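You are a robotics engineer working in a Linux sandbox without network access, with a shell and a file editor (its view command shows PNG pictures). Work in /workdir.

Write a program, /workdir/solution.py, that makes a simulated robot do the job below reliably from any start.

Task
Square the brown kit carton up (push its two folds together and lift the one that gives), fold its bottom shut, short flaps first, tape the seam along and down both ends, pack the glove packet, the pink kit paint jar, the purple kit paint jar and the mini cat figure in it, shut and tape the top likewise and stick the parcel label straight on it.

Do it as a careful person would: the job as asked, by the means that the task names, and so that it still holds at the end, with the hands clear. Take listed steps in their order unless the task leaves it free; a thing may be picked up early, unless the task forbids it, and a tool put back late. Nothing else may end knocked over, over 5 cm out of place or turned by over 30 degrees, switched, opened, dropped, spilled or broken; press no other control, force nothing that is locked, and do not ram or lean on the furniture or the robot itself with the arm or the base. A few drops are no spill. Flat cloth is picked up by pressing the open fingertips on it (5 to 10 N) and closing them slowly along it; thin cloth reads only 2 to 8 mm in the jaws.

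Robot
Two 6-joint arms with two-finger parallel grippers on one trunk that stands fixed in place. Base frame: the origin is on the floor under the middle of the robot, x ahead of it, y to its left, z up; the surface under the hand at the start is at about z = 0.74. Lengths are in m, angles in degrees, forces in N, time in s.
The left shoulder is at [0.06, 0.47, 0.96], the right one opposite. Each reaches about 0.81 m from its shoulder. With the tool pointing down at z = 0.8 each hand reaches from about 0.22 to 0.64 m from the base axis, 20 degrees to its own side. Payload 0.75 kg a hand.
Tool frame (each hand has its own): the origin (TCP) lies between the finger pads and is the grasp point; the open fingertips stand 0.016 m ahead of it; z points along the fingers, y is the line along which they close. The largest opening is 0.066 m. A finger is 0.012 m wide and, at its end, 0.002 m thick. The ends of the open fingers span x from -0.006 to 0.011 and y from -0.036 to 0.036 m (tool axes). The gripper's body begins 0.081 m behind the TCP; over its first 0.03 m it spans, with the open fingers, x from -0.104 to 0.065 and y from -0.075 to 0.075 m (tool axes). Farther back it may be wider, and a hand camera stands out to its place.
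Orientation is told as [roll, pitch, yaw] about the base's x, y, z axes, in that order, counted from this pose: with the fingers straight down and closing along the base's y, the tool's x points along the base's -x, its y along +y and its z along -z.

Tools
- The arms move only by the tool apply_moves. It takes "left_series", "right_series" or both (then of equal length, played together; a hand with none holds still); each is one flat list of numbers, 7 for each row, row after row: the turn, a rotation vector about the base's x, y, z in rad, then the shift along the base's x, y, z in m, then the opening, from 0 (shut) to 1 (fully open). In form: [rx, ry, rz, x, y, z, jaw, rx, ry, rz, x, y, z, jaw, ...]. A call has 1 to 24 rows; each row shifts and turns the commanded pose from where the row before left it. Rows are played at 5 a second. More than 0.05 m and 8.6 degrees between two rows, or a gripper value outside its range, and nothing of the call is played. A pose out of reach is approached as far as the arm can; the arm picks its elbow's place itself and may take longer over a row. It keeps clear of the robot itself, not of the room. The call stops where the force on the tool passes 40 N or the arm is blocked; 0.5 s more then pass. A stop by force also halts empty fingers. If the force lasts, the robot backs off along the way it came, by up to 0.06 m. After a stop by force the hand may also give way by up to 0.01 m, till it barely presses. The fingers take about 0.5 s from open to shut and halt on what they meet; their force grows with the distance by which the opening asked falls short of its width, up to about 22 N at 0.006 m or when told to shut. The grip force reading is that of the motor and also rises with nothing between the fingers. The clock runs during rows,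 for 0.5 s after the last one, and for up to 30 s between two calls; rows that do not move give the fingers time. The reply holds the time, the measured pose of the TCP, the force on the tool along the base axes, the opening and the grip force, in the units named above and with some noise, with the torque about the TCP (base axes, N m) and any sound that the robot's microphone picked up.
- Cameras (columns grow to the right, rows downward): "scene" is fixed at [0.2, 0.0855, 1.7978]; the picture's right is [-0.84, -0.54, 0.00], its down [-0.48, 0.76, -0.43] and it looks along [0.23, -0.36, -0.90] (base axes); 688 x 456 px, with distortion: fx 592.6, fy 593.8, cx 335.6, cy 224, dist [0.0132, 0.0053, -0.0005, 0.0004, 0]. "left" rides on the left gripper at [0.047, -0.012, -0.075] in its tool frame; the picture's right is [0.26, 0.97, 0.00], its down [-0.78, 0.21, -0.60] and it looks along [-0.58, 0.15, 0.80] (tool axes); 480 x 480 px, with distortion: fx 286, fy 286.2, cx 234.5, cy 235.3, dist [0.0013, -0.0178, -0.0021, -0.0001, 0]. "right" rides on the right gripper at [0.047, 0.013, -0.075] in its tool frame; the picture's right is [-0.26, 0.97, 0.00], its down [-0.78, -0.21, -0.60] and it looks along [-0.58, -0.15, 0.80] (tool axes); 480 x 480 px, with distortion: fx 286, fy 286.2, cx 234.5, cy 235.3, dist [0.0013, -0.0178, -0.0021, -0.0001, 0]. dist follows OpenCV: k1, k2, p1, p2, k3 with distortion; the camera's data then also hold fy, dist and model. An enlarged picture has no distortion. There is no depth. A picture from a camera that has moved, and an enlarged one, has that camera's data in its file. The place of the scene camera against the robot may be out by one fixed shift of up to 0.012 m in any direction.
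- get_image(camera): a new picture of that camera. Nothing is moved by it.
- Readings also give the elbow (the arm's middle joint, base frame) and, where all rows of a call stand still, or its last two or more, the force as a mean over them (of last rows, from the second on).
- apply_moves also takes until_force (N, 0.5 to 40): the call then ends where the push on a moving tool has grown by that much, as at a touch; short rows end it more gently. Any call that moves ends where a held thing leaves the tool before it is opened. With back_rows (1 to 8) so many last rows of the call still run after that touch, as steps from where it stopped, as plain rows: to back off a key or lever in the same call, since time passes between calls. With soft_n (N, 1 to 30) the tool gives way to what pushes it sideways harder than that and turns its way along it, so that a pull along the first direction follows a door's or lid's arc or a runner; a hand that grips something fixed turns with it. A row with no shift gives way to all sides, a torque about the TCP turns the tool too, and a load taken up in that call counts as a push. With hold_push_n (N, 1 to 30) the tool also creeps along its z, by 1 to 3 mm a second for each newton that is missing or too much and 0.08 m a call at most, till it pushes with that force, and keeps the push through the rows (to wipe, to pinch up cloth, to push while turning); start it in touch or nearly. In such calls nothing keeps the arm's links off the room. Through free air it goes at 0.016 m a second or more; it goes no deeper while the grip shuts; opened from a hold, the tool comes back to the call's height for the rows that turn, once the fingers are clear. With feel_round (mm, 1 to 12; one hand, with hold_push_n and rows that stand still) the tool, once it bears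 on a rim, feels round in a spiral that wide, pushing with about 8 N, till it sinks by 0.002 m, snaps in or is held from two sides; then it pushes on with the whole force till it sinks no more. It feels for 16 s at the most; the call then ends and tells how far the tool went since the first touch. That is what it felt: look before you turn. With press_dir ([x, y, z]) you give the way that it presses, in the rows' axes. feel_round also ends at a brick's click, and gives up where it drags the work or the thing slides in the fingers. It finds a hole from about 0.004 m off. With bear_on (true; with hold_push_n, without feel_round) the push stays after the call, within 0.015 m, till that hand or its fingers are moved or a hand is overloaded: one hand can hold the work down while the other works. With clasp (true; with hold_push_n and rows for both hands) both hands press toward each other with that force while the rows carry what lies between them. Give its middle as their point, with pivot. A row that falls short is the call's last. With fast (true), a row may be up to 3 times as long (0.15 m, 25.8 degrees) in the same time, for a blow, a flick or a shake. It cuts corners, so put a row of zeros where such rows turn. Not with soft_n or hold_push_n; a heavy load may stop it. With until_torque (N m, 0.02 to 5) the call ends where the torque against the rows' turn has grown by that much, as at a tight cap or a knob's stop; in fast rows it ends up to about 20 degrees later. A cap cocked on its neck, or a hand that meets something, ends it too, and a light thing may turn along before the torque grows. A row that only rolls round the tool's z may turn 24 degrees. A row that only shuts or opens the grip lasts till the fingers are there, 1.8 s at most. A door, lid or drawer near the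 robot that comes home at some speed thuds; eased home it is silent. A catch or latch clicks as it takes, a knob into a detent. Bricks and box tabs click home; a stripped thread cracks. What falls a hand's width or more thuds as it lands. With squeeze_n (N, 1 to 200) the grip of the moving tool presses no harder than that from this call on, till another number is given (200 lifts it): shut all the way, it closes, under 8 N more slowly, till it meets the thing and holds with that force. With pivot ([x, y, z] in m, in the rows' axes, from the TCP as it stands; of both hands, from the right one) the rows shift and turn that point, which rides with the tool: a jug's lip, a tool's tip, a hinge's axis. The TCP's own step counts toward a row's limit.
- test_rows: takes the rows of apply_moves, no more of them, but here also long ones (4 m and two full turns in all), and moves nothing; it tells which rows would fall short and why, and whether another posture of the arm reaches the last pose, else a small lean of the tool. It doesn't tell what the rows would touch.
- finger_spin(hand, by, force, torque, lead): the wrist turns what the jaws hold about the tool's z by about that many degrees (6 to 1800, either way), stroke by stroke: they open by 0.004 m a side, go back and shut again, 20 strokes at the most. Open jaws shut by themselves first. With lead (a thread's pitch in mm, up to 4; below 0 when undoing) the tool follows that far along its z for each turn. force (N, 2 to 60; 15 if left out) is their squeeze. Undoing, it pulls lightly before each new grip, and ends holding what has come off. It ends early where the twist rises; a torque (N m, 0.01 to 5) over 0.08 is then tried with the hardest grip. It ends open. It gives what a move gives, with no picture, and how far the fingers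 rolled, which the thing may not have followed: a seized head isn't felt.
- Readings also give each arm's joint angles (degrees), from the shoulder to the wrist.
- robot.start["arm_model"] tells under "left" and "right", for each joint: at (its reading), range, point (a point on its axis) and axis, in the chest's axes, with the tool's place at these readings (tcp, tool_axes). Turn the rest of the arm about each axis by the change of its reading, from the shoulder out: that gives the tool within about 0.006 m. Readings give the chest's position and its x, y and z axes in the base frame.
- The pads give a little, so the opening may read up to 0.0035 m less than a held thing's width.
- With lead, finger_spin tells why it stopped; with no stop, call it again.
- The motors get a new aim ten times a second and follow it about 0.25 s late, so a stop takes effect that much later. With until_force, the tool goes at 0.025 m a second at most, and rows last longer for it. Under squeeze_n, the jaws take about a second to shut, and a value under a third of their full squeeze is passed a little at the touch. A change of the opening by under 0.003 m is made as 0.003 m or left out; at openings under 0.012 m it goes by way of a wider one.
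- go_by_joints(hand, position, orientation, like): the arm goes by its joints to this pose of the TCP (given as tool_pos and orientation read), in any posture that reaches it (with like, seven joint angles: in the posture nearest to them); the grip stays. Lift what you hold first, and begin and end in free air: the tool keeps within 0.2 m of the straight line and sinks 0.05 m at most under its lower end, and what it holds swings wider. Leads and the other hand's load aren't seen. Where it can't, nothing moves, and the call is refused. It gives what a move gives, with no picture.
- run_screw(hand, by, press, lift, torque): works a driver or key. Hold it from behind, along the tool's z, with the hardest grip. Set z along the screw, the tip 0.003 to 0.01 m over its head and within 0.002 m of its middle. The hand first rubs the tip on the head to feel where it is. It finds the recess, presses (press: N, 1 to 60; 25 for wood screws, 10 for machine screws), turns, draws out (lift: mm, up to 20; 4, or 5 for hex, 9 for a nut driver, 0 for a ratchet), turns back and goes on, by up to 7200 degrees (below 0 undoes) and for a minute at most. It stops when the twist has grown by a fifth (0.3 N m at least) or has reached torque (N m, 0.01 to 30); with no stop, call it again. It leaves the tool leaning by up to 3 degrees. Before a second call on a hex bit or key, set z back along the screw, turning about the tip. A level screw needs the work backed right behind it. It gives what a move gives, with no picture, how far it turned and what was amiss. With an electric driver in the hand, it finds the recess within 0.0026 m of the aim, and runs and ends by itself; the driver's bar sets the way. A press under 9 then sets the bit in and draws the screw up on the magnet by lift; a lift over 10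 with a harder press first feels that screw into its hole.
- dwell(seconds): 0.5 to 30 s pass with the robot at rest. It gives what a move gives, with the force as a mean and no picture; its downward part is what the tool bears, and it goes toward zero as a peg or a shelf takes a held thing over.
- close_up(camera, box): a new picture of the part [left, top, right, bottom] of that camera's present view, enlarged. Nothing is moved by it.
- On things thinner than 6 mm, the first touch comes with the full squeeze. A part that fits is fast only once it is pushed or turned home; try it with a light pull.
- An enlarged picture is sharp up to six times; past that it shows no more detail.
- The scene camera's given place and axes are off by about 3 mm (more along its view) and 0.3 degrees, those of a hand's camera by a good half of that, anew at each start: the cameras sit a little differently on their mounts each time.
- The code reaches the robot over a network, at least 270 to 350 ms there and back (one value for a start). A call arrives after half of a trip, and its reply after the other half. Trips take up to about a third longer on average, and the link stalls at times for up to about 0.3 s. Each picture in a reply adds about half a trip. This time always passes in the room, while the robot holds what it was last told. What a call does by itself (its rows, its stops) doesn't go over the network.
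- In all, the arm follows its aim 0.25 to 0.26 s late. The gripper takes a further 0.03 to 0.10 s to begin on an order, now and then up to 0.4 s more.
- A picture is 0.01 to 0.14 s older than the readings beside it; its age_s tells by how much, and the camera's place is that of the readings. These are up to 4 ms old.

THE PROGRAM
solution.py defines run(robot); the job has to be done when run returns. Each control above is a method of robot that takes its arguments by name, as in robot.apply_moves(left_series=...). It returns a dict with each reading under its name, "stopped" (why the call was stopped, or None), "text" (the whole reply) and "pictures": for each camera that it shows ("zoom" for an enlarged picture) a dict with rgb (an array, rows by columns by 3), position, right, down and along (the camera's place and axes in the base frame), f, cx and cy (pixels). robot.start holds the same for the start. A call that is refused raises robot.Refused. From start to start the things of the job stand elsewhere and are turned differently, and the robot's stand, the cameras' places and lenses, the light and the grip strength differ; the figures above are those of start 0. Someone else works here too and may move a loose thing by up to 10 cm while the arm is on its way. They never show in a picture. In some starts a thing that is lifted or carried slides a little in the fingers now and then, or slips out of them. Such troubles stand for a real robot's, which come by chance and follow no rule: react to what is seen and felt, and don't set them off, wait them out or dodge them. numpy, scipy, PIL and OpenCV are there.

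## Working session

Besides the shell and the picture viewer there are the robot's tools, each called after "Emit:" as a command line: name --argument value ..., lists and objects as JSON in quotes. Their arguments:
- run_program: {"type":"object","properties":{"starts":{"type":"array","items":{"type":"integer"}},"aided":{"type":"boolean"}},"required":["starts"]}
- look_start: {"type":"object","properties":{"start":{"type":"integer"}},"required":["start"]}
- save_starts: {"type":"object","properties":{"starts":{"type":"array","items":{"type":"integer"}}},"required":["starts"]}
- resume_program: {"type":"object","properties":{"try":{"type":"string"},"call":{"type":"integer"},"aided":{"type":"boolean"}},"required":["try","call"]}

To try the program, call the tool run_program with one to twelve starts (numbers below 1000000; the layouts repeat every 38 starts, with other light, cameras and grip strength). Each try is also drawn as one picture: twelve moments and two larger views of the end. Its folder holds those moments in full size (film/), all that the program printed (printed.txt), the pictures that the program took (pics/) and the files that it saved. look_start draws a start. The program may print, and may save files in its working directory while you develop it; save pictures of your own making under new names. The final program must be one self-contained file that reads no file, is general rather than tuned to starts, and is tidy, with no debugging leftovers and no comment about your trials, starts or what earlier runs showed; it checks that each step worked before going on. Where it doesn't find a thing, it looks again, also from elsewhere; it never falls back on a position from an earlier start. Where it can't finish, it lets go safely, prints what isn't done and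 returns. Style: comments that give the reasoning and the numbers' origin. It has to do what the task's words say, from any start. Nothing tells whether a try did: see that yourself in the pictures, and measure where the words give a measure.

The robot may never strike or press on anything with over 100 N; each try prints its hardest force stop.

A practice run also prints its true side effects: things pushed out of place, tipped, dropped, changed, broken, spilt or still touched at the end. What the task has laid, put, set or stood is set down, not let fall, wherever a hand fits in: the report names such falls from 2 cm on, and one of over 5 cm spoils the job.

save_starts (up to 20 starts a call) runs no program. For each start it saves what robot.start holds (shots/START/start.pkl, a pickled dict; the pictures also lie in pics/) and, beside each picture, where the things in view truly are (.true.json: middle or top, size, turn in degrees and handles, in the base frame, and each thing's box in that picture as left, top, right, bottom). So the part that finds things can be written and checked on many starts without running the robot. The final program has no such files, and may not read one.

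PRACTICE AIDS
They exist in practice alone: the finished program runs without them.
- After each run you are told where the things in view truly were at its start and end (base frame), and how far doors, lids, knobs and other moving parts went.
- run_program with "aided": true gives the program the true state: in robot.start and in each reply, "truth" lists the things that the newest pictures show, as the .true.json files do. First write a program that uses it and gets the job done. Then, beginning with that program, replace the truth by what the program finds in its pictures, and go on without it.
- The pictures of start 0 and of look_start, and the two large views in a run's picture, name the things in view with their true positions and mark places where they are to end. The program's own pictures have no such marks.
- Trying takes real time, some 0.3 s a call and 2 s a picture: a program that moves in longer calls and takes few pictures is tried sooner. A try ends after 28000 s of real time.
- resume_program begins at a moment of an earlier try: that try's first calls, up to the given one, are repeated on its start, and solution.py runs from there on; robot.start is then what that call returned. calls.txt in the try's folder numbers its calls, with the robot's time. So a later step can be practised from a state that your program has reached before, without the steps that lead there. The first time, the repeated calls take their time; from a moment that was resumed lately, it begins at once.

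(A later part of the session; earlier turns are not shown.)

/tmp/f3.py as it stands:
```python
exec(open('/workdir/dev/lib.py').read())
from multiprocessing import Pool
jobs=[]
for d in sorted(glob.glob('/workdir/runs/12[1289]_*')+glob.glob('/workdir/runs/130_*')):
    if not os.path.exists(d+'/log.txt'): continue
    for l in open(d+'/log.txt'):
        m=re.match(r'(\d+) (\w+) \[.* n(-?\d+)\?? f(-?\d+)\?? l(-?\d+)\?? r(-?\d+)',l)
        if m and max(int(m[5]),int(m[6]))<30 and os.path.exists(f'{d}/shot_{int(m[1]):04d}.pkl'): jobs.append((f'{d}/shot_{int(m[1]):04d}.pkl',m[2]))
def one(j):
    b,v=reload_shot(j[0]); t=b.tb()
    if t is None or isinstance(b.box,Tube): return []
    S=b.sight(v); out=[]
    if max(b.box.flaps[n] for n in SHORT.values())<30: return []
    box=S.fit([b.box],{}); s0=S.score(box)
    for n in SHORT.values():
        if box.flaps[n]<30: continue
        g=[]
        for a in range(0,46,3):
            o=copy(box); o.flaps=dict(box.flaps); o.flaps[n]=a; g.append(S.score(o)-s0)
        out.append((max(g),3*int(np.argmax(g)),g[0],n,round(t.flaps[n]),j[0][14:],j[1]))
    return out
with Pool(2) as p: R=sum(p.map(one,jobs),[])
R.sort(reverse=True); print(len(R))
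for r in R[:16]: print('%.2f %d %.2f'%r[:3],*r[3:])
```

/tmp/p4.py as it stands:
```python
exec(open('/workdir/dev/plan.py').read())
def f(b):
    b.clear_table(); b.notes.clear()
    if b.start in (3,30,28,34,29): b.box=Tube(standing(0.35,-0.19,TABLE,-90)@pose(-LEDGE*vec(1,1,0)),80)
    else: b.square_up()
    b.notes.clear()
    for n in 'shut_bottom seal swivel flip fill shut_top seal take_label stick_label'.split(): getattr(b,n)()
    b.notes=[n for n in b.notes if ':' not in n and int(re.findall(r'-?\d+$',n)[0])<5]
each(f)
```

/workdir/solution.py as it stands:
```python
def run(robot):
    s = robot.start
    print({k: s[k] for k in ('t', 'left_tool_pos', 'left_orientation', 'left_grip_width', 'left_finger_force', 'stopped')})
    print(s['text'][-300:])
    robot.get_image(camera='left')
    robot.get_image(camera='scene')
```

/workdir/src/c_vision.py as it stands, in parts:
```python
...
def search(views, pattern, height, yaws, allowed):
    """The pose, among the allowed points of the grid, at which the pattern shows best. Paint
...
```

```bash
cd /workdir; ls runs/138_start289/pics runs/138_start289/film runs/141_start289/pics | tr '\n' ' '; python3 - <<'E'
import cv2,glob,numpy as np
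ims=[]
for r in ('139','140','141','138'):
    for f in sorted(glob.glob(f'runs/{r}_start289/pics/*left.png'))[-2:]:
        i=cv2.imread(f);i=cv2.resize(i,(440,440));cv2.putText(i,r+' '+f.split('/')[-1],(4,16),0,.55,(0,255,255),2);ims.append(i)
while len(ims)%4: ims.append(np.zeros((440,440,3),np.uint8))
cv2.imwrite('v/a.png',np.vstack([np.hstack(ims[k:k+4]) for k in range(0,len(ims),4)]))
E
```

```text
runs/138_start289/film: 00_0s.png 01_14s.png 02_25s.png 03_35s.png 04_52s.png 05_64s.png 06_80s.png 07_107s.png 08_122s.png 09_134s.png 10_152s.png 11_153s.png  runs/138_start289/pics: 087_left.json 087_left.png 088_scene.json 088_scene.png  runs/141_start289/pics: 086_left.json 086_left.png 087_scene.json 087_scene.png 
```

View /workdir/v/a.png

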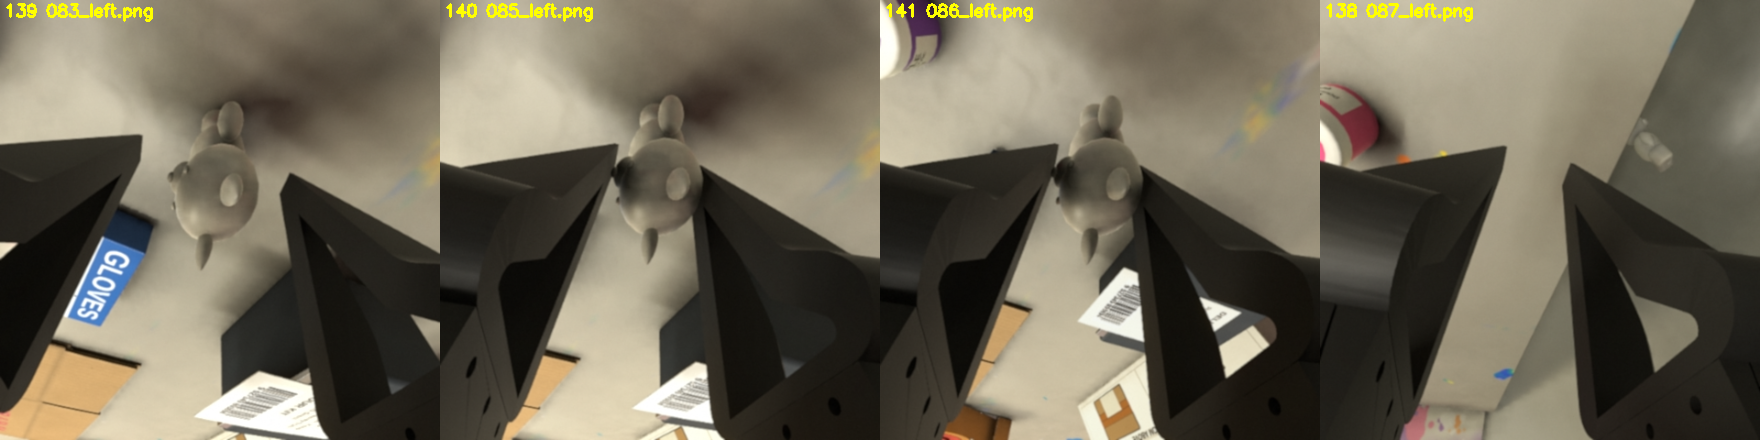

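```bash
cd /workdir; sed -n 1,110p src/k_job.py; cat src/x_dev.py; cat exp/f3.py; cat dev/offline.py | head -80
```

```text
# ---------------------------------------------------------------- the job
# The gun reaches both ends and the seam only with the carton near one place and heading. It is
# turned over where both hands meet its long walls head on, and packed where the left hand
# comes down into it upright.

TAPING = (0.36, -0.115, 125)
CLASP = 0.078  # how far below the shut bottom the hands hold the carton: level with its weight
LABEL_LENGTH, LABEL_SPOT = 0.114, vec(0, -0.032, BOARD)  # beside the seam, as the leaflet shows

# The label as it is held over its spot: it hangs by 35 degrees, but for the third that follows the fingers.
LABEL = LOOKS[FEEDER][2][:2]
HANGING = pose(LABEL_SPOT + vec(-0.0125, 0, 0.074), rot(Y, -35) @ rot(Z, 90))
BENT_LABEL = [(colour, weight, points + np.outer(0.21 * np.minimum(points[:, 1] + 0.019, 0), Z)) for colour, weight, points in LABEL]


class Job(Opener):
    label_hold, label_fix = None, np.eye(4)

    def short_shut(self, *names, spare=0):
        """The long flaps jam on short ones that rest at 86 degrees or less."""
        return min(self.box.flaps[name] for name in names) > 88 + spare

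    def begin_bottom(self):
        place = self.work_place(UPSIDE_DOWN)[1]
        if isinstance(self.box, Tube):
            self.stand_up(place)
        else:
            self.pinch('right', 'left', [place])
            self.drag(['right'], [place])
        if self.box.flaps['near'] < 30:
            # Pushed next to the wall that is held, the first flap squares the carton instead of shearing it.
            self.box.frame = self.box.frame @ pose(-X * sin(self.box.skew) * WIDTH / 2)
            self.box.skew = 0
            # The held flap is bent outward, or the short one would jam on it as the carton gives.
            self.move({'right': self.box.hinge('left', -8) @ inv(self.box.hinge('left', self.box.flaps['left'])) @ self.right.goal})
            self.box.flaps['left'] = -8
            self.fold('left', 'near', [0, 15, 30, 45, 60, 75, 90, 100], 0.063, (15, 5), -0.061 * Y)
        self.fold_short('left', 'near', 162, -0.03 * Y)
        self.let_go('right')
        self.box.flaps['left'] = 0

    def shut_bottom(self):
        def far():
            self.pinch('left', 'right', leans=(-24, -12, -34))
            self.fold_short('right', 'far', 157)
            self.let_go('left')

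        # The first flap comes back up by 10 degrees when the second one is pressed in.
        self.insist(self.begin_bottom, lambda: isinstance(self.box, Box) and self.short_shut('near', spare=8), 'a short bottom flap does not stay shut')
        self.insist(far, lambda: self.short_shut('far'), 'a short bottom flap does not stay shut')

    def station(self, z):
        """The place for taping, as near the middle as the things on the table let the carton turn."""
        x, ring = max(TAPING[0], self.front + 0.09), 0.142 * RING
        places = [standing(x - nearer, TAPING[1] - aside, z, TAPING[2]) for aside in (0, 0.015, 0.03, 0.05) for nearer in (0, 0.015)]
        return max(places, key=lambda K: min(gap(ring + (*K[:2, 3], TABLE + 0.03), self.things()), 0.01))

    def tape_end(self, station, within):
        def step():
            self.place_box(station, within=within)
            self.take_gun()
            self.tape()
            laid.append(True)
            self.return_gun()

        laid = []
        self.insist(step, lambda: laid and self.seam_taped(), 'the tape does not hold', 4)
        if self.gun_home is not None:  # it has slipped on its way back, and may not be needed again
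            with suppress(Trouble):
                self.move_gun(self.gun_home)

    def seal(self):
        """The gun only works up the end that is far from the left arm. So the carton is turned
        round after one strip, and a second one laps over the first."""
        station = self.station(self.box.frame[2, 3])
        self.insist(lambda: (self.place_box(station), self.fold_long()), lambda: min(self.box.flaps[name] for name in LONG) > 37,
                    'the long flaps do not fold', **dict.fromkeys(LONG, range(-62, 80, 4)))
        self.tape_end(station, 0.04)  # it is hard to slide exactly while its flaps stand ajar
        self.box.frame = self.box.frame @ pose(R=rot(Z, 180))
        self.tape_end(station, 0.02)

    def clasp(self, side, frame, pitch, off):
        """The open tool with its fingertips on a long wall; frame lies between the two hands."""
        out = SIDES[side][0]
        return frame @ fingers(out * (WIDTH / 2 + BOARD + off), -out * cos(pitch) - Z * sin(pitch), X if side == 'left' else -X)

    def flip_stations(self, frame):
        """The frames between the hands as the carton goes over, each with the fingers' pitch. They
        always point down by 12 degrees at the table, to keep the hands off it, and never by more."""
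        start = frame @ pose(-CLASP * Z)
        (x, y), yaw = frame[:2, 3], heading(frame[:3, 0])
        middle = standing(x + 0.02, y, 0.92, yaw)
        end = standing(x + 0.01, y, UPRIGHT - HEIGHT + CLASP + 0.008, yaw) @ pose(R=rot(Y, 180))
        rolls = [(middle @ pose(R=rot(Y, roll)), 12 * cos(roll)) for roll in range(0, 181, 15)]
        return [(start, 12), (shifted(start, 0.02 * Z), 12)] + rolls + [(end, -12)]

    def approach(self, side, frame):
        return [self.clasp(side, frame @ pose((rise - CLASP) * Z), 12, 0.02) for rise in (0.07, 0)]

    def flip_room(self, frame):
        stations = self.flip_stations(frame)
        paths = {side: self.approach(side, frame) + [self.clasp(side, *station, 0) for station in stations[3::3]]
                 + [self.clasp(side, *stations[-1], 0.03)] for side in HANDS}
        return min(self.rate(side, [path], self.things(), 0.06)[0] for side, path in paths.items())

    def swivel(self):
        def step():
            places = [standing(x, y, UPSIDE_DOWN, yaw) for yaw in (178, 190) for x in (0.38, 0.36, 0.34) for y in (-0.12, -0.14)]
            if max(map(self.flip_room, places)) < 0.008:
                self.park_gun()
import pickle,warnings,base64,itertools,zlib,sys,traceback
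TOPCLASS=[c for c in list(globals().values()) if isinstance(c,type) and issubclass(c,Body)][-1]
warnings.simplefilter('ignore')
V=vec; P=itertools.product; HANDTEST=False
def r3(v,n=3): return np.round(np.asarray(v,float),n).tolist() if n else np.round(v).astype(int).tolist()
def mm(v): return r3(np.asarray(v)*1e3,0)
def log(*a):
    with open('log.txt','a') as f: print(*a,file=f)
def freeze(o):
    n=type(o).__name__
    if n=='View': return ('@',n,dict(K=o.K,given=o.given,T=o.T,free=np.ones(o.free.shape,np.uint8),side=None))
    if n in ('Arm','Tube','Box'): return ('@',n,freeze(o.__dict__))
    return {k:freeze(v) for k,v in o.items()} if isinstance(o,dict) else o
def thaw(o):
    if isinstance(o,tuple) and len(o)==3 and isinstance(o[0],str) and o[0]=='@':
        n=object.__new__(globals()[o[1]]); n.__dict__.update(thaw(o[2])); return n
    return {k:thaw(v) for k,v in o.items()} if isinstance(o,dict) else o
def true_tube(T):
    """T: name -> truth entry. The flat frame (6 dof) and the angle."""
    g=lambda k:T.get('brown kit carton '+k); W=[g(w+' wall')['now'] if w!='back' else 180-g('back wall')['now'] for w in ('left','right','back') if g(w+' wall')]
    if not W: return None
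    a=np.mean(W); u=V(cos(a),0,sin(a)); n=V(-sin(a),0,cos(a)); M={'front':V(0.11,0,BOARD),'back':V(0.11,0,BOARD)+0.15*u,'left':V(0,0,BOARD)+0.075*u,'right':V(0.22,0,BOARD)+0.075*u}
    O={'back':Z,'left':n,'right':-n}; A=[];B=[]
    for w,p in M.items():
        h=0.051 if w in ('front','back') else 0.047
        for end,s in (('top',1),('bottom',-1)):
            t=g(f'{w} {end} flap')
            if t: A.append(p+s*h*Y); B.append(t['pivot'])
        t=g(w+' wall')
        if t: A.append(p+O[w]*BOARD/2); B.append(t['centre'])
    if 'brown kit carton' in T: A.append(M['front']-Z*BOARD/2); B.append(T['brown kit carton']['centre'])
    if len(A)<4: return None
    A,B=np.array(A),np.array(B); R=Rotation.align_vectors(B-B.mean(0),A-A.mean(0))[0].as_matrix()
    return Tube(pose(B.mean(0)-R@A.mean(0),R),a)
def true_box(T,like,gauge):
    t=true_tube(T)
    if t is None: return None
    t.frame=gauge@t.frame
    if isinstance(like,Tube): return t
    b=t.as_box(); end='bottom'
    if b.frame[2,2]<0: b.frame=b.frame@pose((0,0,-HEIGHT),rot(Y,180)); b.skew=-b.skew; end='top'
    if b.frame[:3,0]@like.frame[:3,0]<0: b.frame=b.frame@pose(R=rot(Z,180))
    b.flaps=dict(like.flaps); b.seen=[]
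    for w in ('front','back','left','right'):
        f=T.get(f'brown kit carton {w} {end} flap')
        if f: k=min(SIDES,key=lambda k:norm(b.hinge(k,0)[:3,3]-at(gauge,f['pivot']))); b.flaps[k]=f['now']; b.seen.append(k)
    return b
def show(b):
    if b is None: return 'none'
    K=b.frame; s=f"{mm(K[:3,3])} h{heading(K[:3,0]):.1f}"+(f" tilt{np.degrees(np.arccos(min(K[2,2],1))):.0f}" if K[2,2]<0.9995 else '')
    return s+(f" a{b.angle:.1f}" if isinstance(b,Tube) else f" sk{b.skew:.1f} "+' '.join(f"{k[0]}{v:.0f}{'' if k in getattr(b,'seen',SIDES) else '?'}" for k,v in b.flaps.items()))
class Bot(TOPCLASS):
    cheat=False; verbose=False
    def __init__(s,robot,states=()):
        st=[x for x in states if abs(x['t']-robot.start['t'])<0.02] or ([min(states,key=lambda x:np.abs(x['arms']['left'][2]['q']-np.delete(robot.start['left_joint angles'],2)).sum())] if states and robot.start['t']>0 else [])
        if st:
            s.__dict__.update(thaw(st[0])); s.robot=robot; s.left,s.right=s.arms['left'],s.arms['right']; log('resumed',s.n); s.__dict__.setdefault('homes',{h:s.choose_home(h) for h in HANDS})
        else:
            s.n=0; s.t=0; s.truth={}; s.now={}; s.gauge=np.eye(4); s.done=[]; s.tag=''; TOPCLASS.__init__(s,robot); s.note(robot.start)
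    def ck(s,name):
        pickle.dump(freeze({k:v for k,v in s.__dict__.items() if k not in ('robot','left','right','last','verbose','cheat','overview')}),open(f'ck_{name}.pkl','wb')); open('cks.txt','a').write(f'{name} {s.n} {s.t:.0f}\n')
    def note(s,r):
        if r.get('truth') and r.get('pictures'):
            s.now={}
            for t in r['truth']: s.now[t['name']+('2' if t['name'] in s.now else '')]=t
            s.truth.update(s.now)
        elif r.get('truth'):
            s.now={}
            for t in r['truth']: s.now[t['name']+('2' if t['name'] in s.now else '')]=t
    def call(s,name,**k):
        r=TOPCLASS.call(s,name,**k); s.n+=1; s.t=r.get('t',s.t); s.note(r); s.last=r
        extra=[l for l in r['text'].split('\n') if l and not l.startswith(('left_','right_','chest','t:','taken')) and 'joints allow' not in l and 'of its own' not in l and 'so far' not in l and ('heard' not in l or 'thud' in l) and l!=r['stopped']]
        if extra or r['stopped']: log(s.n,'!!',re.sub(r'stopped in|: the force on the tool passed its limit|\(the readings.*stop\)|; the commanded pose.*|hand|, approached as far as the arm can','',f"{r['stopped'] or ''} {extra or ''}"),s.where())
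        for c,p in (r.get('pictures') or {}).items():
            p=dict(p,rgb=cv2.imencode('.png',np.asarray(p['rgb'],np.uint8))[1])
            pickle.dump(dict(pic=p,cam=k.get('camera'),state=freeze({k:v for k,v in s.__dict__.items() if k in ('arms','box','places','gauge','front','left_edge','overhead_fix','mounts','mount_fix','homes')}),truth=r.get('truth'),tag=s.where()),open(f'shot_{s.n:04d}.pkl','wb'))
        return r
    def where(s):
        return '>'.join(dict.fromkeys(f.name for f in traceback.extract_stack() if hasattr(TOPCLASS,f.name) and f.name not in ('call','play','move','swing','look','look_down','find_box','best')))
    def tb(s): return true_box(s.now,s.box,s.gauge)
    def say(s,tag='',hands=HANDS):
        log(s.n,tag,*[f"{h[0].upper()}{mm(s.arms[h].lag)}w{s.arms[h].width*1e3:.1f}" for h in hands],show(s.tb()))
    def rate(s,*a,**k): s.found=TOPCLASS.rate(s,*a,**k); return s.found
    def best(s,side,make,*a,**k):
        o=TOPCLASS.best(s,side,make,*a,**k); s.rate(side,[make(*o)],*a[1:4])
        if s.verbose==1 or s.found[0]<0.004: log(s.n,'best',s.where(),side,[r3(x,2) if np.ndim(x)<2 else '.' for x in o],mm(s.found[0]))
        return o
    def trace(s,*a,**k):
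        s.tr=True; r=TOPCLASS.trace(s,*a,**k); s.tr=False; return r
    def move(s,*a,**k):
        r=TOPCLASS.move(s,*a,**k)
        print(s.n,s.where(),*[f"{h[0].upper()}{mm(s.arms[h].lag)}w{s.arms[h].width*1e3:.1f}" for h in HANDS],show(s.tb()) if s.box else '',file=open('moves.txt','a'))
        return r
    def survey(s):
        TOPCLASS.survey(s); s.call('get_image',camera='scene'); t=true_tube(s.now)
        if t: s.gauge=s.box.frame@inv(standing(*t.frame[:2,3],TABLE,heading(t.frame[:3,0])))
        log('flat',show(s.box),'gauge',mm(at(s.gauge,(0.4,-0.1,TABLE))-V(0.4,-0.1,TABLE)),f'{heading(s.gauge[:3,0]):.1f} edges {s.front:.3f} {s.left_edge:.3f}',*[f'{n[:4]}{s.off(n)}' for n in s.places if n!=LEAFLET])
    def true_place(s,name,like=None):
        like=s.places[name] if like is None else like
        key={PACKET:'glove packet',CAT:'mini cat figure',FEEDER:'parcel label',EMPTY:'none',GUN:'red tape gun'}.get(name,'jar')
        L=[s.gauge@pose(t['centre'],rot(Z,t['yaw']))@pose((0.0365,0.009,0) if name==GUN else (0,0,0)) for k,t in s.now.items() if key in k and 'centre' in t]
        return min(L,key=lambda K:norm((K-like)[:3,3])) if L else None
    def off(s,name):
        K=s.true_place(name)
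        return '?' if K is None else mm((s.places[name]-K)[:2,3])+([] if 'jar' in name else [round(wrap(heading(s.places[name][:3,0])-heading(K[:3,0]),180))])
    def check_place(s,side,name):
        r=TOPCLASS.check_place(s,side,name); (r is None or s.verbose==1 or name in (GUN,FEEDER) and max(np.abs(s.off(name)) if s.off(name)!='?' else [0])>3) and log(s.n,'check',name[:4],None if r is None else 'ok',s.off(name)); return r
    def find_again(s,name):
        TOPCLASS.find_again(s,name); log(s.n,'AGAIN',name,mm(s.places[name][:3,3]),s.off(name))
    def carry(s,side,name,plan,*a):
        r=TOPCLASS.carry(s,side,name,plan,*a); (not r or s.verbose==1) and log(s.n,'carry',side,name[:4],r,mm(plan[2][:3,3]),'lean',round(np.degrees(np.arccos(min(1,-plan[0][2,2]))))); return r
    def report(s,t): log(s.n,'RETRY',t,traceback.format_exc().count('') and '>'.join(f.name for f in traceback.extract_tb(sys.exc_info()[2])[1:]))
    def find_box(s,**k):
        K=s.box.frame; est=dict(getattr(s.box,'flaps',{})); s.fb=getattr(s,'fb',int(s.left.q[0]*100))+1
        if HANDTEST and s.fb%3==0: s.hand_test(HANDS[s.fb%2],k)
        try: TOPCLASS.find_box(s,**k)
        finally:
            t=s.tb(); b=s.box; e=''
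            if t:
                m=FLAT_MIDDLE if isinstance(b,Tube) else 0*X; d=(at(b.frame,m)-at(t.frame,m))[:2]; h=wrap(heading(b.frame[:3,0])-heading(t.frame[:3,0]))
                if norm(d)>0.003 or abs(h)>1.2: e+=f' ERR{mm(d)},{h:.1f}'
                e+=''.join(f' {n[0]}~{b.flaps[n]:.0f}' for n in est if abs(b.flaps[n]-t.flaps[n])>5)+(f' a~{b.angle:.0f}' if not est and abs(b.angle-t.angle)>5 else '')
                d=(t.frame-K)[:2,3]; h=wrap(heading(t.frame[:3,0])-heading(K[:3,0]))
                if norm(d)>0.008 or abs(h)>3: e+=f' moved{mm(d)},{h:.0f}'
            log(s.n,s.where().replace('>insist','').split('>')[-1][:9],re.sub(r', (7[34].|91.|84.)\]',']',show(t)+e).replace(', ',','))
    def hand_test(s,side,k):
        s.go_home(*HANDS); tube=isinstance(s.box,Tube); v=s.look_from_hand(side,at(s.box.frame,(0.15,0,0.03) if tube else 0*X))
        if not v: return log(s.n,'HAND',side,'no room')
        S=s.sight(v); G=[Tube(s.box.frame,a) for a in (88,45,2)] if tube else [s.box]; b=S.fit(G,k); t=s.tb()
        e=t and (mm((b.frame-t.frame)[:2,3]),round(wrap(heading(b.frame[:3,0])-heading(t.frame[:3,0])),1),round(b.angle-t.angle) if tube else [round(b.flaps[n]-t.flaps[n]) for n in SIDES])
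        print(s.n,side[0],s.where().replace('>insist','').split('>')[-1][:9],S.believes(b),f'{S.area(b):.2f} {S.edges(b.parts()):.2f}',e,file=open('hand.txt','a'))
    def unbend(s,st,fl,*a):
        t=s.tb(); TOPCLASS.unbend(s,st,fl,*a)
        if s.verbose==1: log(s.n,'unbend',*[f'{n} est {abs(s.box.flaps[n])*1.445+17:.0f} true {t.flaps[n] if t else 0:.0f}' for n in fl.values()])
    def plan_room(s): r=TOPCLASS.plan_room(s); any(r) and log(s.n,'ROOM',r); return r
    def push_feeder(s,g,w): n=FEEDER if FEEDER in s.places else EMPTY; a=s.places[n]; TOPCLASS.push_feeder(s,g,w); a is not s.places[n] and log(s.n,'pushed',mm(at(inv(g),s.places[n][:3,3])),round(heading((inv(g)@s.places[n])[:3,0])))
    def pin_ledge(s,w,h): r=TOPCLASS.pin_ledge(s,w,h); log(s.n,'pin',*w,f'h{h*1e3:.1f} miss {r*1e3:.1f} e{s.err*1e3:.0f}',mm(s.left.lag)); return r
    def feel_table(s,*a): s.err=TOPCLASS.feel_table(s,*a); return s.err
    def true_gun(s):
        t=s.now.get('red tape gun'); N=s.right.tcp@inv(GUN_HOLD)
        if not t: return None
        c,h=at(s.gauge,t['centre']),at(s.gauge,t['handles'][0])
        f=lambda p:np.r_[(N[:3,:3]@spin(p)@V(-.0936,-.0176,0)-(h-c))*1e3,np.degrees(np.arccos((N[:3,:3]@spin(p))[2,2]))-t['tilt'],p*0.01]
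        p=least_squares(f,np.ones(3)*.1).x; R=N[:3,:3]@spin(p); s.inhand=p
        return pose(c+R@V(.0365,.009,0),R)
    def gunsay(s,tag='',face=None,file='log.txt'):
        log=lambda *a:print(*a,file=open(file,'a'))
        G=s.true_gun(); b=s.tb()
        if G is None or b is None: return log(s.n,tag,'?')
        N=s.right.tcp@inv(GUN_HOLD); p=at(inv(b.frame),at(G,ROLLER))
        if face: p=V((p-face[0])@face[1],p[1],(p-face[0])@face[2])
        log(s.n,tag,mm(p),'in hand',r3(s.inhand,0),mm(at(inv(N),at(G,ROLLER))-ROLLER),'box',mm(at(inv(s.box.frame),b.frame[:3,3])))
    def sight_gun(s):
        TOPCLASS.sight_gun(s); G=s.true_gun(); log(s.n,f'sight droop {-np.degrees(turn_between(GUN_HOLD,s.hold))[1]:.1f}','' if G is None else f'true {s.inhand[1]:.1f}')
    def roll(s,face,along,slope,off):
        r=TOPCLASS.roll(s,face,along,slope,off); k='F' if face is END else 'S'
        if isinstance(s.verbose,str) and k in s.verbose: s.gunsay(f'{k} {along*1e3:.0f} {off*1e3:.0f} {r or ""}',face)
        s.gunsay(f'{k} {along*1e3:.0f} {off*1e3:.0f} {r or ""}',face,'rolls.txt')
        s.tag+=(' '+k if off>0.01 and s.tag[-1:]!=k else '')+''.join(f" {'' if x=='rip' else x}{along*1e3:.0f}" for x in r)
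        if r and off<0.01 and 'red tape gun' in s.now and s.tb(): G=s.true_gun(); s.lat=getattr(s,'lat',[])+[(at(inv(s.tb().frame),at(G,ROLLER))[1]*1e3,s.inhand[2])]
        return r
    def seam_taped(s): r=TOPCLASS.seam_taped(s); t=s.tb(); t and r!=(t.flaps['left']>80) and log(s.n,'TAPE CHECK WRONG',r); return r
    def travel(s,side,T,boxes,width=None):
        q=s.arms[side].joints_for(T,0.005); c=1 if q is None else s.room(side,boxes,width).clearance(q)
        c<0.003 and log(s.n,'tight travel',s.where(),side,mm(c)); return TOPCLASS.travel(s,side,T,boxes,width)
    def tape(s):
        s.tag=''; s.lat=[]
        try: return TOPCLASS.tape(s)
        finally: log(s.n,'tape',re.sub(r'(?<=\d) (?=-?\d)',',',s.tag),*(['| lat,rot',r3(np.min(s.lat,0),0),r3(np.max(s.lat,0),0)] if s.lat else []))
    def pack(s): TOPCLASS.pack(s); s.go_home(*HANDS); s.look_down(s.box.frame[:3,3],0.15); s.inbox()
    def stick_label(s):
        TOPCLASS.stick_label(s); t=s.now.get('parcel label'); K=s.tb().frame; log(s.n,'LABEL',t and (mm(at(inv(K)@s.gauge,t['centre'])),round(wrap(t['yaw']+heading(s.gauge[:3,0])-heading(K[:3,0])+90,180)-90*0),t['tilt']))
    def find_label(s,v,pat,near):
        r=TOPCLASS.find_label(s,v,pat,near); t=s.now.get('parcel label'); K=s.box.frame
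        log(s.n,f'label seen {r[0]:.2f}',mm(at(inv(K),r[1][:3,3])),round(wrap(heading((inv(K)@r[1])[:3,0])+90,180),1),'true',t and (mm(at(inv(K)@s.gauge,t['centre'])),round(wrap(t['yaw']+heading(s.gauge[:3,0])-heading(K[:3,0])+90,180)),t['tilt']),s.label_hold,'box',s.tb() and mm(at(inv(K),s.tb().frame[:3,3]))); return r
    def seal_bottom(s): s.seal()
    def seal_top(s): s.seal()
    def inbox(s):
        log(s.n,'in box',[(k[:5],mm(at(inv(s.box.frame)@s.gauge,V(*t['centre']))),round(wrap(t['yaw']-heading(s.box.frame[:3,0]),180)),t['tilt']) for k,t in s.now.items() if ('jar' in k or 'cat' in k or 'glove' in k) and 'centre' in t])
    def steps(s,*names):
        for n in names:
            if n in s.done: continue
            try: getattr(s,n)()
            except Exception as e: log('TROUBLE' if isinstance(e,Trouble) else 'ERROR',n,repr(e),'>'.join(f'{f.name}' for f in traceback.extract_tb(e.__traceback__)[1:]),'' if isinstance(e,Trouble) else traceback.extract_tb(e.__traceback__)[-1].line); s.call('get_image',camera='scene'); return False
            s.done.append(n); s.ck(n)
        return True
ALL='survey make_room square_up shut_bottom seal_bottom swivel flip fill shut_top seal_top take_label stick_label put_back'.split()
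def run(robot):
    b=Bot(robot,STATES); b.steps(*ALL)
"""State and views of a tidy run, from its saved pictures."""
exec(open('/workdir/dev/lib.py').read())
def picture(f):
    p={k:np.array(v) if isinstance(v,list) else v for k,v in json.load(open(f[:-3]+'json')).items()}; p['rgb']=cv2.imread(f)[...,::-1].copy(); return p
def tidy_run(run):
    fs=sorted(glob.glob(f'/workdir/runs/{run}/pics/*.png'),key=lambda f:int(f.split('/')[-1].split('_')[0])); start=int(run.split('start')[1])
    st=pickle.load(open(f'/workdir/shots/{start}/start.pkl','rb'))
    class R: pass
    R.start=st; b=Bot(R)
    def view(f):
        cam=f.split('_')[-1][:-4]; p=picture(f)
        for h in HANDS: b.arms[h].q=b.arms[h].aim=ik(h,b.homes[h]); b.arms[h].width=0.066
        if cam in HANDS: b.arms[cam].q=ik(cam,camera_pose(p)@inv(b.mounts[cam]),0.01)
        return b.view(p,cam if cam in HANDS else None)
    num=lambda f:int(f.split('/')[-1].split('_')[0])
    S=[f for f in fs if 0<num(f)<=52][:18]; last=max(i for i,f in enumerate(S) if 'right' in f); views=[view(f) for f in S[:last+1]]
    flat=search(views[:1]*3+views,FLAT,TABLE,range(-150,-29,5),grid(0)[...,0]<0.66); assert b.calibrate(views[1:],flat)
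    b.place_camera(views[0]); b.find_edges(views)
    for name in (LEAFLET,FEEDER,GUN,PINK,PURPLE,PACKET,CAT): b.places[name]=b.match(name,views)[1]
    return b,lambda n:view(next(f for f in fs if num(f)==n))
```

```bash
cd /workdir; cp old/final_137.py solution.py; nproc; cat dev/lib.py; cat dev/p4.py; cat dev/ed.py; ls -d runs/13[0-7]_* runs/12[2-9]_* | sed 's/runs.//' | tr '\n' ' '; ls runs/130_*/ | head -30
```

```text
2
import glob as _g
for _f in sorted(_g.glob('/workdir/src/[a-x]_*.py')): exec(compile(open(_f).read(),_f,'exec'))
np.set_printoptions(precision=3,suppress=True,linewidth=170)
exec(open('/workdir/dev/data.py').read())
exec(open('/workdir/dev/plan.py').read())
def f(b):
    b.make_room(); b.square_up(); b.notes.clear()
    for n in 'shut_bottom seal swivel flip fill shut_top seal take_label stick_label put_back'.split(): getattr(b,n)()
    b.notes=[n for n in b.notes if n[:2]=='L:' or ':' not in n and int(re.findall(r'-?\d+$',n)[0])<5]
each(f)
def sub(f,a,b,n=1):
    s=open(f).read(); assert a in s,(f,a); open(f,'w').write(s.replace(a,b) if n==0 else s.replace(a,b,n))
def cut(f,a,b,new):
    s=open(f).read(); i=s.index(a); j=s.index(b,i) if b else len(s); open(f,'w').write(s[:i]+new+s[j:])
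A,B,C,D,E,F,G,H,I,J,K,X_='src/a_geom.py src/b_motion.py src/c_vision.py src/d_carton.py src/e_eyes.py src/f_sight.py src/g_fold.py src/h_pack.py src/i_tape.py src/j_open.py src/k_job.py src/x_dev.py'.split()
122_start114 122_start116 122_start119 122_start123 122_start127 122_start136 122_start14 122_start142 122_start147 122_start150 122_start30 122_start31 123_start220 123_start221 123_start222 123_start223 123_start224 123_start225 123_start226 123_start227 123_start228 123_start229 123_start230 123_start231 126_start14 126_start220 126_start225 126_start26 126_start4 126_start7 127_start232 127_start233 127_start234 127_start235 127_start236 127_start237 127_start238 127_start239 127_start240 127_start241 127_start242 127_start243 128_start220 128_start234 128_start237 128_start244 128_start245 128_start246 128_start247 128_start248 128_start249 128_start250 128_start251 128_start252 129_start220 129_start234 129_start237 129_start246 129_start253 129_start254 129_start255 129_start256 129_start257 129_start258 129_start259 129_start260 130_start220 130_start255 130_start257 130_start261 130_start262 130_start263 130_start264 130_start265 130_start266 130_start267 130_start268 131_start261 132_start263 133_start269 133_start270 133_start271 133_start272 133_start273 133_start274 133_start275 133_start276 133_start277 133_start278 135_start0 135_start14 135_start21 135_start270 135_start277 135_start28 135_start33 135_start36 135_start5 135_start9 136_start1 136_start10 136_start14 136_start21 136_start278 136_start28 136_start33 136_start6 137_start279 137_start280 137_start281 137_start282 137_start283 137_start284 137_start285 137_start286 137_start287 137_start288 137_start289 137_start290 runs/130_start220/:
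calls.txt
ck_fill.pkl
ck_flip.pkl
ck_make_room.pkl
ck_put_back.pkl
ck_seal_bottom.pkl
ck_seal_top.pkl
ck_shut_bottom.pkl
ck_shut_top.pkl
ck_square_up.pkl
ck_stick_label.pkl
ck_survey.pkl
ck_swivel.pkl
ck_take_label.pkl
cks.txt
film
film.png
hand.txt
log.txt
moves.txt
pics
printed.txt
rolls.txt
shot_0003.pkl
shot_0004.pkl
shot_0005.pkl
shot_0007.pkl
shot_0009.pkl
shot_0011.pkl
```

```bash
cd /workdir; cat dev/data.py dev/plan.py; grep -h "moved" runs/1{22,26,28,29,30}_*/log.txt | grep -E "place_box|swivel" | python3 -c "
import sys,re,numpy as np
H=[]
for l in sys.stdin:
    m=re.search(r'moved\[(-?\d+),(-?\d+)\],(-?\d+)',l)
    H.append([int(x) for x in m.groups()])
H=np.array(H);print(len(H));print(sorted(abs(H[:,2]))[-25:]);print(sorted(np.hypot(H[:,0],H[:,1]).round())[-25:])
"; cat runs/130_start262/log.txt
```

```text
import glob,json,os,time
def shots(run): return [pickle.load(open(f,'rb')) for f in sorted(glob.glob(f'/workdir/runs/{run}/shot_*.pkl'))]
def mont(ims,cols,w,out='/workdir/v/a.png'):
    ims=[cv2.resize(np.clip(i,0,255).astype(np.uint8),(w,int(i.shape[0]*w/i.shape[1])),interpolation=cv2.INTER_AREA) for i in ims]
    ims=[np.dstack([i]*3) if i.ndim==2 else i for i in ims]
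    rows=[ims[k:k+cols] for k in range(0,len(ims),cols)]; o=[]
    for r in rows:
        R_=np.zeros((max(i.shape[0] for i in r),cols*w,3),np.uint8)
        for k,i in enumerate(r): R_[:i.shape[0],k*w:(k+1)*w]=i
        o.append(R_)
    cv2.imwrite(out,np.vstack(o)[...,::-1])
def load(run):
    """Eyes with the views of a survey run, the truth, the shots"""
    start=int(run.split('start')[1]); st=pickle.load(open(f'/workdir/shots/{start}/start.pkl','rb')) if start<38 else None
    class R: pass
    R.start=st; b=Eyes(R); S=shots(run); T={}
    for s in S:
        for t in s['truth'] or []: T[t['name']+(str(t['centre']) if 'jar' in t['name'] else '')]=t
    def view(s):
        for h in HANDS: b.arms[h].q=s['q'][h]; b.arms[h].width=s['w'][h]
        v=b.view(s['pic'],s['cam'] if s['cam'] in HANDS else None); v.tag=s['tag']; return v
    return b,view,S,T
RUNS=[os.path.basename(d) for d in sorted(glob.glob('/workdir/runs/079_*'),key=lambda d:int(d.split('start')[1]))]
def calibrated(run):
    b,view,S,T=load(run); c=pickle.load(open(f'/workdir/runs/{run}/cal.pkl','rb'))
    for h in HANDS: b.arms[h].__dict__.update(c['arms'][h])
    b.__dict__.update(c['own']); F={}
    for k,t in T.items():
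        if 'centre' in t and 'yaw' in t: F[k]=c['gauge']@pose(t['centre'],rot(Z,t['yaw']))
    return b,[view(s) for s in S],F
def rect(v,K,z,half,n=160,im=None):
    a=np.linspace(-half,half,n); x,y=np.meshgrid(a,-a); P_=at(K,np.stack([x,y,0*x+z],-1)); c,w=v.look_up(v.rgb if im is None else im,P_)
    return c*(0.4+0.6*(w[...,None] if c.ndim==3 else w)),w.mean()
def reload_shot(f):
    """A Bot as it was at a shot, the shot's view, and the truth"""
    s=pickle.load(open(f,'rb')); b=object.__new__(Bot); b.__dict__.update(thaw(s['state'])); b.left,b.right=b.arms['left'],b.arms['right']
    pic=dict(s['pic'],rgb=cv2.imdecode(s['pic']['rgb'],1)); b.now={}
    for t in s['truth'] or []: b.now[t['name']+('2' if t['name'] in b.now else '')]=t
    b.tag=s['tag']; return b,b.view(pic,s['cam'] if s['cam'] in HANDS else None)
def dots(v,P_,c=(0,255,0),im=None,r=1):
    im=np.clip(v.rgb,0,255).astype(np.uint8).copy() if im is None else im
    for p in v.pixels(P_).reshape(-1,2): cv2.circle(im,tuple(int(x) for x in np.clip(np.round(p),-9,9999)),r,c,-1)
    return im
"""kinematic stand-in: Dry(start) has the true layout and perfect arms"""
exec(open('/workdir/dev/lib.py').read())
import sys,traceback,copy
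DB=pickle.load(open('/workdir/dev/db.pkl','rb')); FRICTION[:]=0; SAG[:]=0
class Fake:
    class Refused(Exception): pass
    def __init__(s,start):
        s.start=pickle.load(open(f'/workdir/shots/{start}/start.pkl','rb')); s.rd=dict(s.start); s.n=s.rows=0; s.cmd={}; s.hold=0.002
        for h in HANDS: s.put(h,HOME[h]); s.start.update({k:v for k,v in s.rd.items() if k!='pictures'})
    def put(s,h,T):
        q=ik(h,T); s.cmd[h]=T
        if q is not None: s.rd[h+'_joint angles']=list(np.insert(q,2,0))
        s.rd[h+'_tool_pos']=list(T[:3,3]); s.rd[h+'_orientation']=Rotation.from_matrix(T[:3,:3]@DOWN.T).as_euler('xyz',degrees=True)
    def reply(s): s.n+=1; return dict(s.rd,text='',stopped=None,pictures={})
    def apply_moves(s,left_series=None,right_series=None,**k):
        s.rows+=len(left_series or right_series)//7
        for h,r in (('left',left_series),('right',right_series)):
            if r:
                T=s.cmd[h]
                for row in np.reshape(r,(-1,7)): T=pose(T[:3,3]+row[3:6],Rotation.from_rotvec(row[:3]).as_matrix()@T[:3,:3])
                s.put(h,T); s.rd[h+'_grip_width']=max(row[6]*0.066,s.hold if 'squeeze_n' in k or s.rd[h+'_grip_width']==s.hold else 0)
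        return s.reply()
    def __getattr__(s,n): return lambda **k:s.reply()
class Dry(TOPCLASS):
    def __init__(s,start):
        F=Fake(start); st=pickle.load(open(f'/workdir/shots/{start}/start.pkl','rb')); R=copy.copy(F.start)
        s.mk=None; F.start=st; TOPCLASS.__init__(s,F)
        for h in HANDS: s.arms[h].read(F.rd); s.arms[h].restart()
        d=DB[start]; s.places=dict(d['places']); s.box=Tube(d['flat']); s.front,s.left_edge=d['edges'] or (0.25,0.42)
        s.places.setdefault(LEAFLET,standing(0.68,-0.25,TABLE,0)); s.places.setdefault(GUN,standing(0.52,-0.64,0.769,5)); s.notes=[]; s.start=start
    def ck(s,n): pass
    def lower(s,sides,*a,**k): return s.arms[list(sides)[0]].tcp[2,3]-0.006
    def pin_ledge(s,w,h): K=s.box.frame; TOPCLASS.pin_ledge(s,w,h); s.box.frame=K; return 0
    def roll(s,face,along,slope,off):
        TOPCLASS.roll(s,face,along,slope,off); return ['rip'] if off<0 else []
    def check_label(s): pass
    def aim_label(s): s.notes.append(f'L:{s.label_hold}')
    def sight_gun(s): return 1
    def match(s,*a,**k): return 0,None
    def look_down(s,*a): pass
    def seam_taped(s): return True
    def feel_table(s,*a): TOPCLASS.feel_table(s,*a); return 0
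    def check_place(s,side,name): return np.eye(4)
    def report(s,t): raise
    def unbend(s,st,fl,*a):
        TOPCLASS.unbend(s,st,fl,*a)
    def check_pinch(s,side): pass
    def find_box(s,*a,**k): s.go_home(*HANDS); return True
    def find_again(s,name): raise Trouble('find again '+name)
    def rate(s,*a,**k): s.found=TOPCLASS.rate(s,*a,**k); return s.found
    def best(s,side,make,*a,**k):
        o=TOPCLASS.best(s,side,make,*a,**k); s.rate(side,[make(*o)],*a[1:4]); s.notes.append(f"{sys._getframe(1).f_code.co_name[:6]}.{side[0]}{s.found[0]*1e3:.0f}"); s.way=o; return o
    def pick(s,side,name,T):
        s.robot.hold=SIZES[name][1]; s.notes.append(f"{side[0]}:{name[:3]}{np.degrees(np.arccos(min(1,-T[2,2]))):.0f}"); return TOPCLASS.pick(s,side,name,T)
    def take_gun(s): s.robot.hold=0.022; TOPCLASS.take_gun(s)
    def return_gun(s): TOPCLASS.return_gun(s); s.robot.hold=0.002
    def release(s,*a): s.robot.hold=0.002; return TOPCLASS.release(s,*a)
def each(f,starts=None):
    from multiprocessing import Pool
    global _f; _f=f
    with Pool(2) as p:
        for line in p.imap(_one,starts or [int(a) for a in sys.argv[1:]] or range(38)): print(line,flush=True)
def _one(start):
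    b=Dry(start); t0=time.time()
    try: r=_f(b) or ''
    except Trouble as e: r=f'TROUBLE {e} in '+'>'.join(f.name for f in traceback.extract_tb(e.__traceback__)[2:])
    return f"{start} {' '.join(b.notes)} {r} [{b.robot.n} calls {b.robot.rows} rows {time.time()-t0:.0f}s]"
def why(b,side,path,boxes,width=0.0):
    arm=b.arms[side]; out=[]
    for T in path:
        q=arm.joints_for(T)
        if q is None: out.append('ik'); continue
        R=b.room(side,[],width); pts=at(T,R.points); g=[gap(pts,[x]) for x in boxes]; k=int(np.argmin(g))
        w=R.points[np.argmin([gap(p[None],[boxes[k]]) for p in pts])]
        out.append(f"s{slack(side,q)*1e3:.0f} a{R.clearance(q)*1e3:.0f} g{g[k]*1e3:.0f}#{k-len(boxes)}{mm(w)} q{r3(q,0)}")
    return '\n   '.join(out)
def from_ck(run,name):
    b=Dry(int(run.split('start')[1])%38); st=thaw(pickle.load(open(f'/workdir/runs/{run}/ck_{name}.pkl','rb')))
    for k in ('box','places','front','left_edge','homes'): setattr(b,k,st[k])
    for h in HANDS:
        a=b.arms[h]; s=st['arms'][h]; a.zero,a.base=s.zero,s.base; b.robot.put(h,fk(h,s.aim)); b.robot.rd[h+'_grip_width']=s.width; a.read(b.robot.rd); a.restart(); a.jaw=s.jaw
    return b
144
[np.int64(11), np.int64(11), np.int64(12), np.int64(12), np.int64(12), np.int64(13), np.int64(13), np.int64(14), np.int64(14), np.int64(14), np.int64(14), np.int64(15), np.int64(16), np.int64(16), np.int64(16), np.int64(18), np.int64(18), np.int64(19), np.int64(19), np.int64(20), np.int64(23), np.int64(25), np.int64(25), np.int64(27), np.int64(32)]
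[np.float64(14.0), np.float64(14.0), np.float64(14.0), np.float64(15.0), np.float64(15.0), np.float64(15.0), np.float64(15.0), np.float64(16.0), np.float64(16.0), np.float64(17.0), np.float64(18.0), np.float64(19.0), np.float64(20.0), np.float64(21.0), np.float64(23.0), np.float64(28.0), np.float64(30.0), np.float64(30.0), np.float64(30.0), np.float64(31.0), np.float64(34.0), np.float64(39.0), np.float64(43.0), np.float64(45.0), np.float64(47.0)]
flat [331, -15, 740] h-85.2 a2.0 gauge [4, 6, 0] 0.2 edges 0.228 0.528 labe[0, 0, 0] tape[-1, 1, 3] pink[-1, 0] purp[-1, -1] glov[-1, -1, 0] cat [1, -1, 0]
87 square_up [416,11] h-85.1 a2.0
104 square_up [485,30] h-91.2 a2.0
129 pin 40 0 1 h2.5 miss -0.2 e-0 [4, -8, 20]
158 square_up [489,34] h-88.8 a90.2
205 shut_bott [334,-63] h90.5 sk2.7 n104 f1 l-1 r0
235 shut_bott [334,-63] h90.6 sk2.6 n94 f96 l-1 r0 n~101
243 HAND left no room
244 place_box [361,-118] h124.9 sk2.6 n94 f93 l-1 r-0 n~101
289 seal [355,-122] h124.0 sk2.6 n94 f93 l53 r53 n~101 f~98
293 check tape ok [4, -2, 1]
304 sight droop 4.0 true 3.1
356 tape  F -38,-17,4,24 S -81,-63,-46,-28,-10,7,32,49,66,83,100 | lat,rot [2, -1] [8, 5]
371 tape_end [355,-120] h123.9 sk2.6 n94 f93 l90 r90 n~101 f~98
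390 place_box [351,-118] h-152.7 sk2.6 n93 f94 l90 r90 n~101 moved[-9,-3],3
403 place_box [350,-118] h128.3 sk2.5 n92 f93 l90 r90 n~101 moved[-10,-3],3
417 sight droop 5.0 true 3.3
443 tape  F -38,-24 F | lat,rot [3, 2] [9, 2]
443 RETRY Trying again, as the tape does not stick to the end of the carton. step>tape>tape>tape_up
461 tape_end [350,-117] h128.4 sk2.6 n92 f93 l90 r90 n~101
465 check tape ok [4, -2, 1]
477 sight droop 4.7 true 3.0
532 tape  F -24,-10,4,24 S -90,-72,-54,-37,-19,-2,24,41,58,75,92 | lat,rot [-8, -1] [-4, 7]
534 !!  row 17 (right ): the held thing left the tool seal>tape_end>insist>return_gun>travel
535 RETRY Trying again, as the tape gun has slipped out of the fingers. step>return_gun>check_gun
541 HAND left no room
542 tape_end [351,-119] h128.4 sk2.6 n92 f93 l90 r90 n~101
550 AGAIN tape gun [547, -656, 769] [-1, -1, 1]
553 check tape ok [3, -5, 0]
573 move_gun [351,-119] h128.4 sk2.6 n92 f93 l90 r90 n~101
590 swivel [381,-122] h174.4 sk2.6 n92 f93 l90 r90 n~101 moved[1,-2],-4
607 flip [402,-120] h172.5 sk-2.5 n0 f0 l-0 r1 moved[11,2],-2
626 fill [397,-121] h173.4 sk-2.6 n0 f0 l-61 r-60
639 place_box [316,-35] h90.4 sk-2.6 n-1 f2 l-61 r-60
710 AGAIN cat figure [296, 234, 778] [1, -2, 0]
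710 check cat  None [1, -2, 0]
710 carry left cat  False [315, -31, 781] lean 8
731 in box [('glove', [-47, -10, -85], 88, 0), ('kit p', [10, -46, -76], 36, 0), ('kit p', [11, 50, -76], -8, 0), ('mini ', [7, 8, -63], 0, 0)]
749 place_box [362,-115] h125.5 sk-2.6 n-1 f2 l-61 r-60
802 shut_top [362,-116] h126.4 sk-2.6 n90 f89 l-60 r-60
856 seal [365,-116] h128.3 sk-2.6 n90 f90 l46 r49
860 check tape ok [4, -3, 1]
870 sight droop 4.0 true 3.0
925 tape  F -52 snap-31,-31,-17,4 S -99,-81,-63,-46,-28,-10,15,24,49,66,83,100 | lat,rot [-6, -1] [4, 6]
941 tape_end [365,-116] h128.4 sk-2.6 n90 f90 l90 r90
956 place_box [366,-118] h23.3 sk-2.6 n90 f90 l90 r90 moved[6,-3],-5
969 place_box [366,-116] h118.0 sk-2.6 n90 f90 l90 r90 moved[6,-1],-5
987 place_box [366,-113] h123.4 sk-2.6 n90 f90 l90 r90
991 check tape ok [4, -2, 1]
1001 sight droop 4.2 true 3.2
1053 tape  F -52,-45 snap-31,-31,-17,4 S -99,-90,-72,-54,-37,-19,-2,15,32,58,75,92 | lat,rot [1, -1] [7, 5]
1067 tape_end [367,-115] h123.5 sk-2.5 n90 f90 l90 r90
1080 label seen 0.76 [-8, -33, 78] -0.3 true ([-7, -34, 74], -1, 35) (-1, 0) box [0, 0, -2]
1096 stick_lab [368,-115] h123.5 sk-2.5 n90 f90 l90 r90
1096 label seen 0.79 [3, -28, 3] 0.3 true ([2, -30, 1], 1, 0) (-1, 0) box [0, 0, -2]
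1096 LABEL ([2, -30, 3], 1, 0)
```

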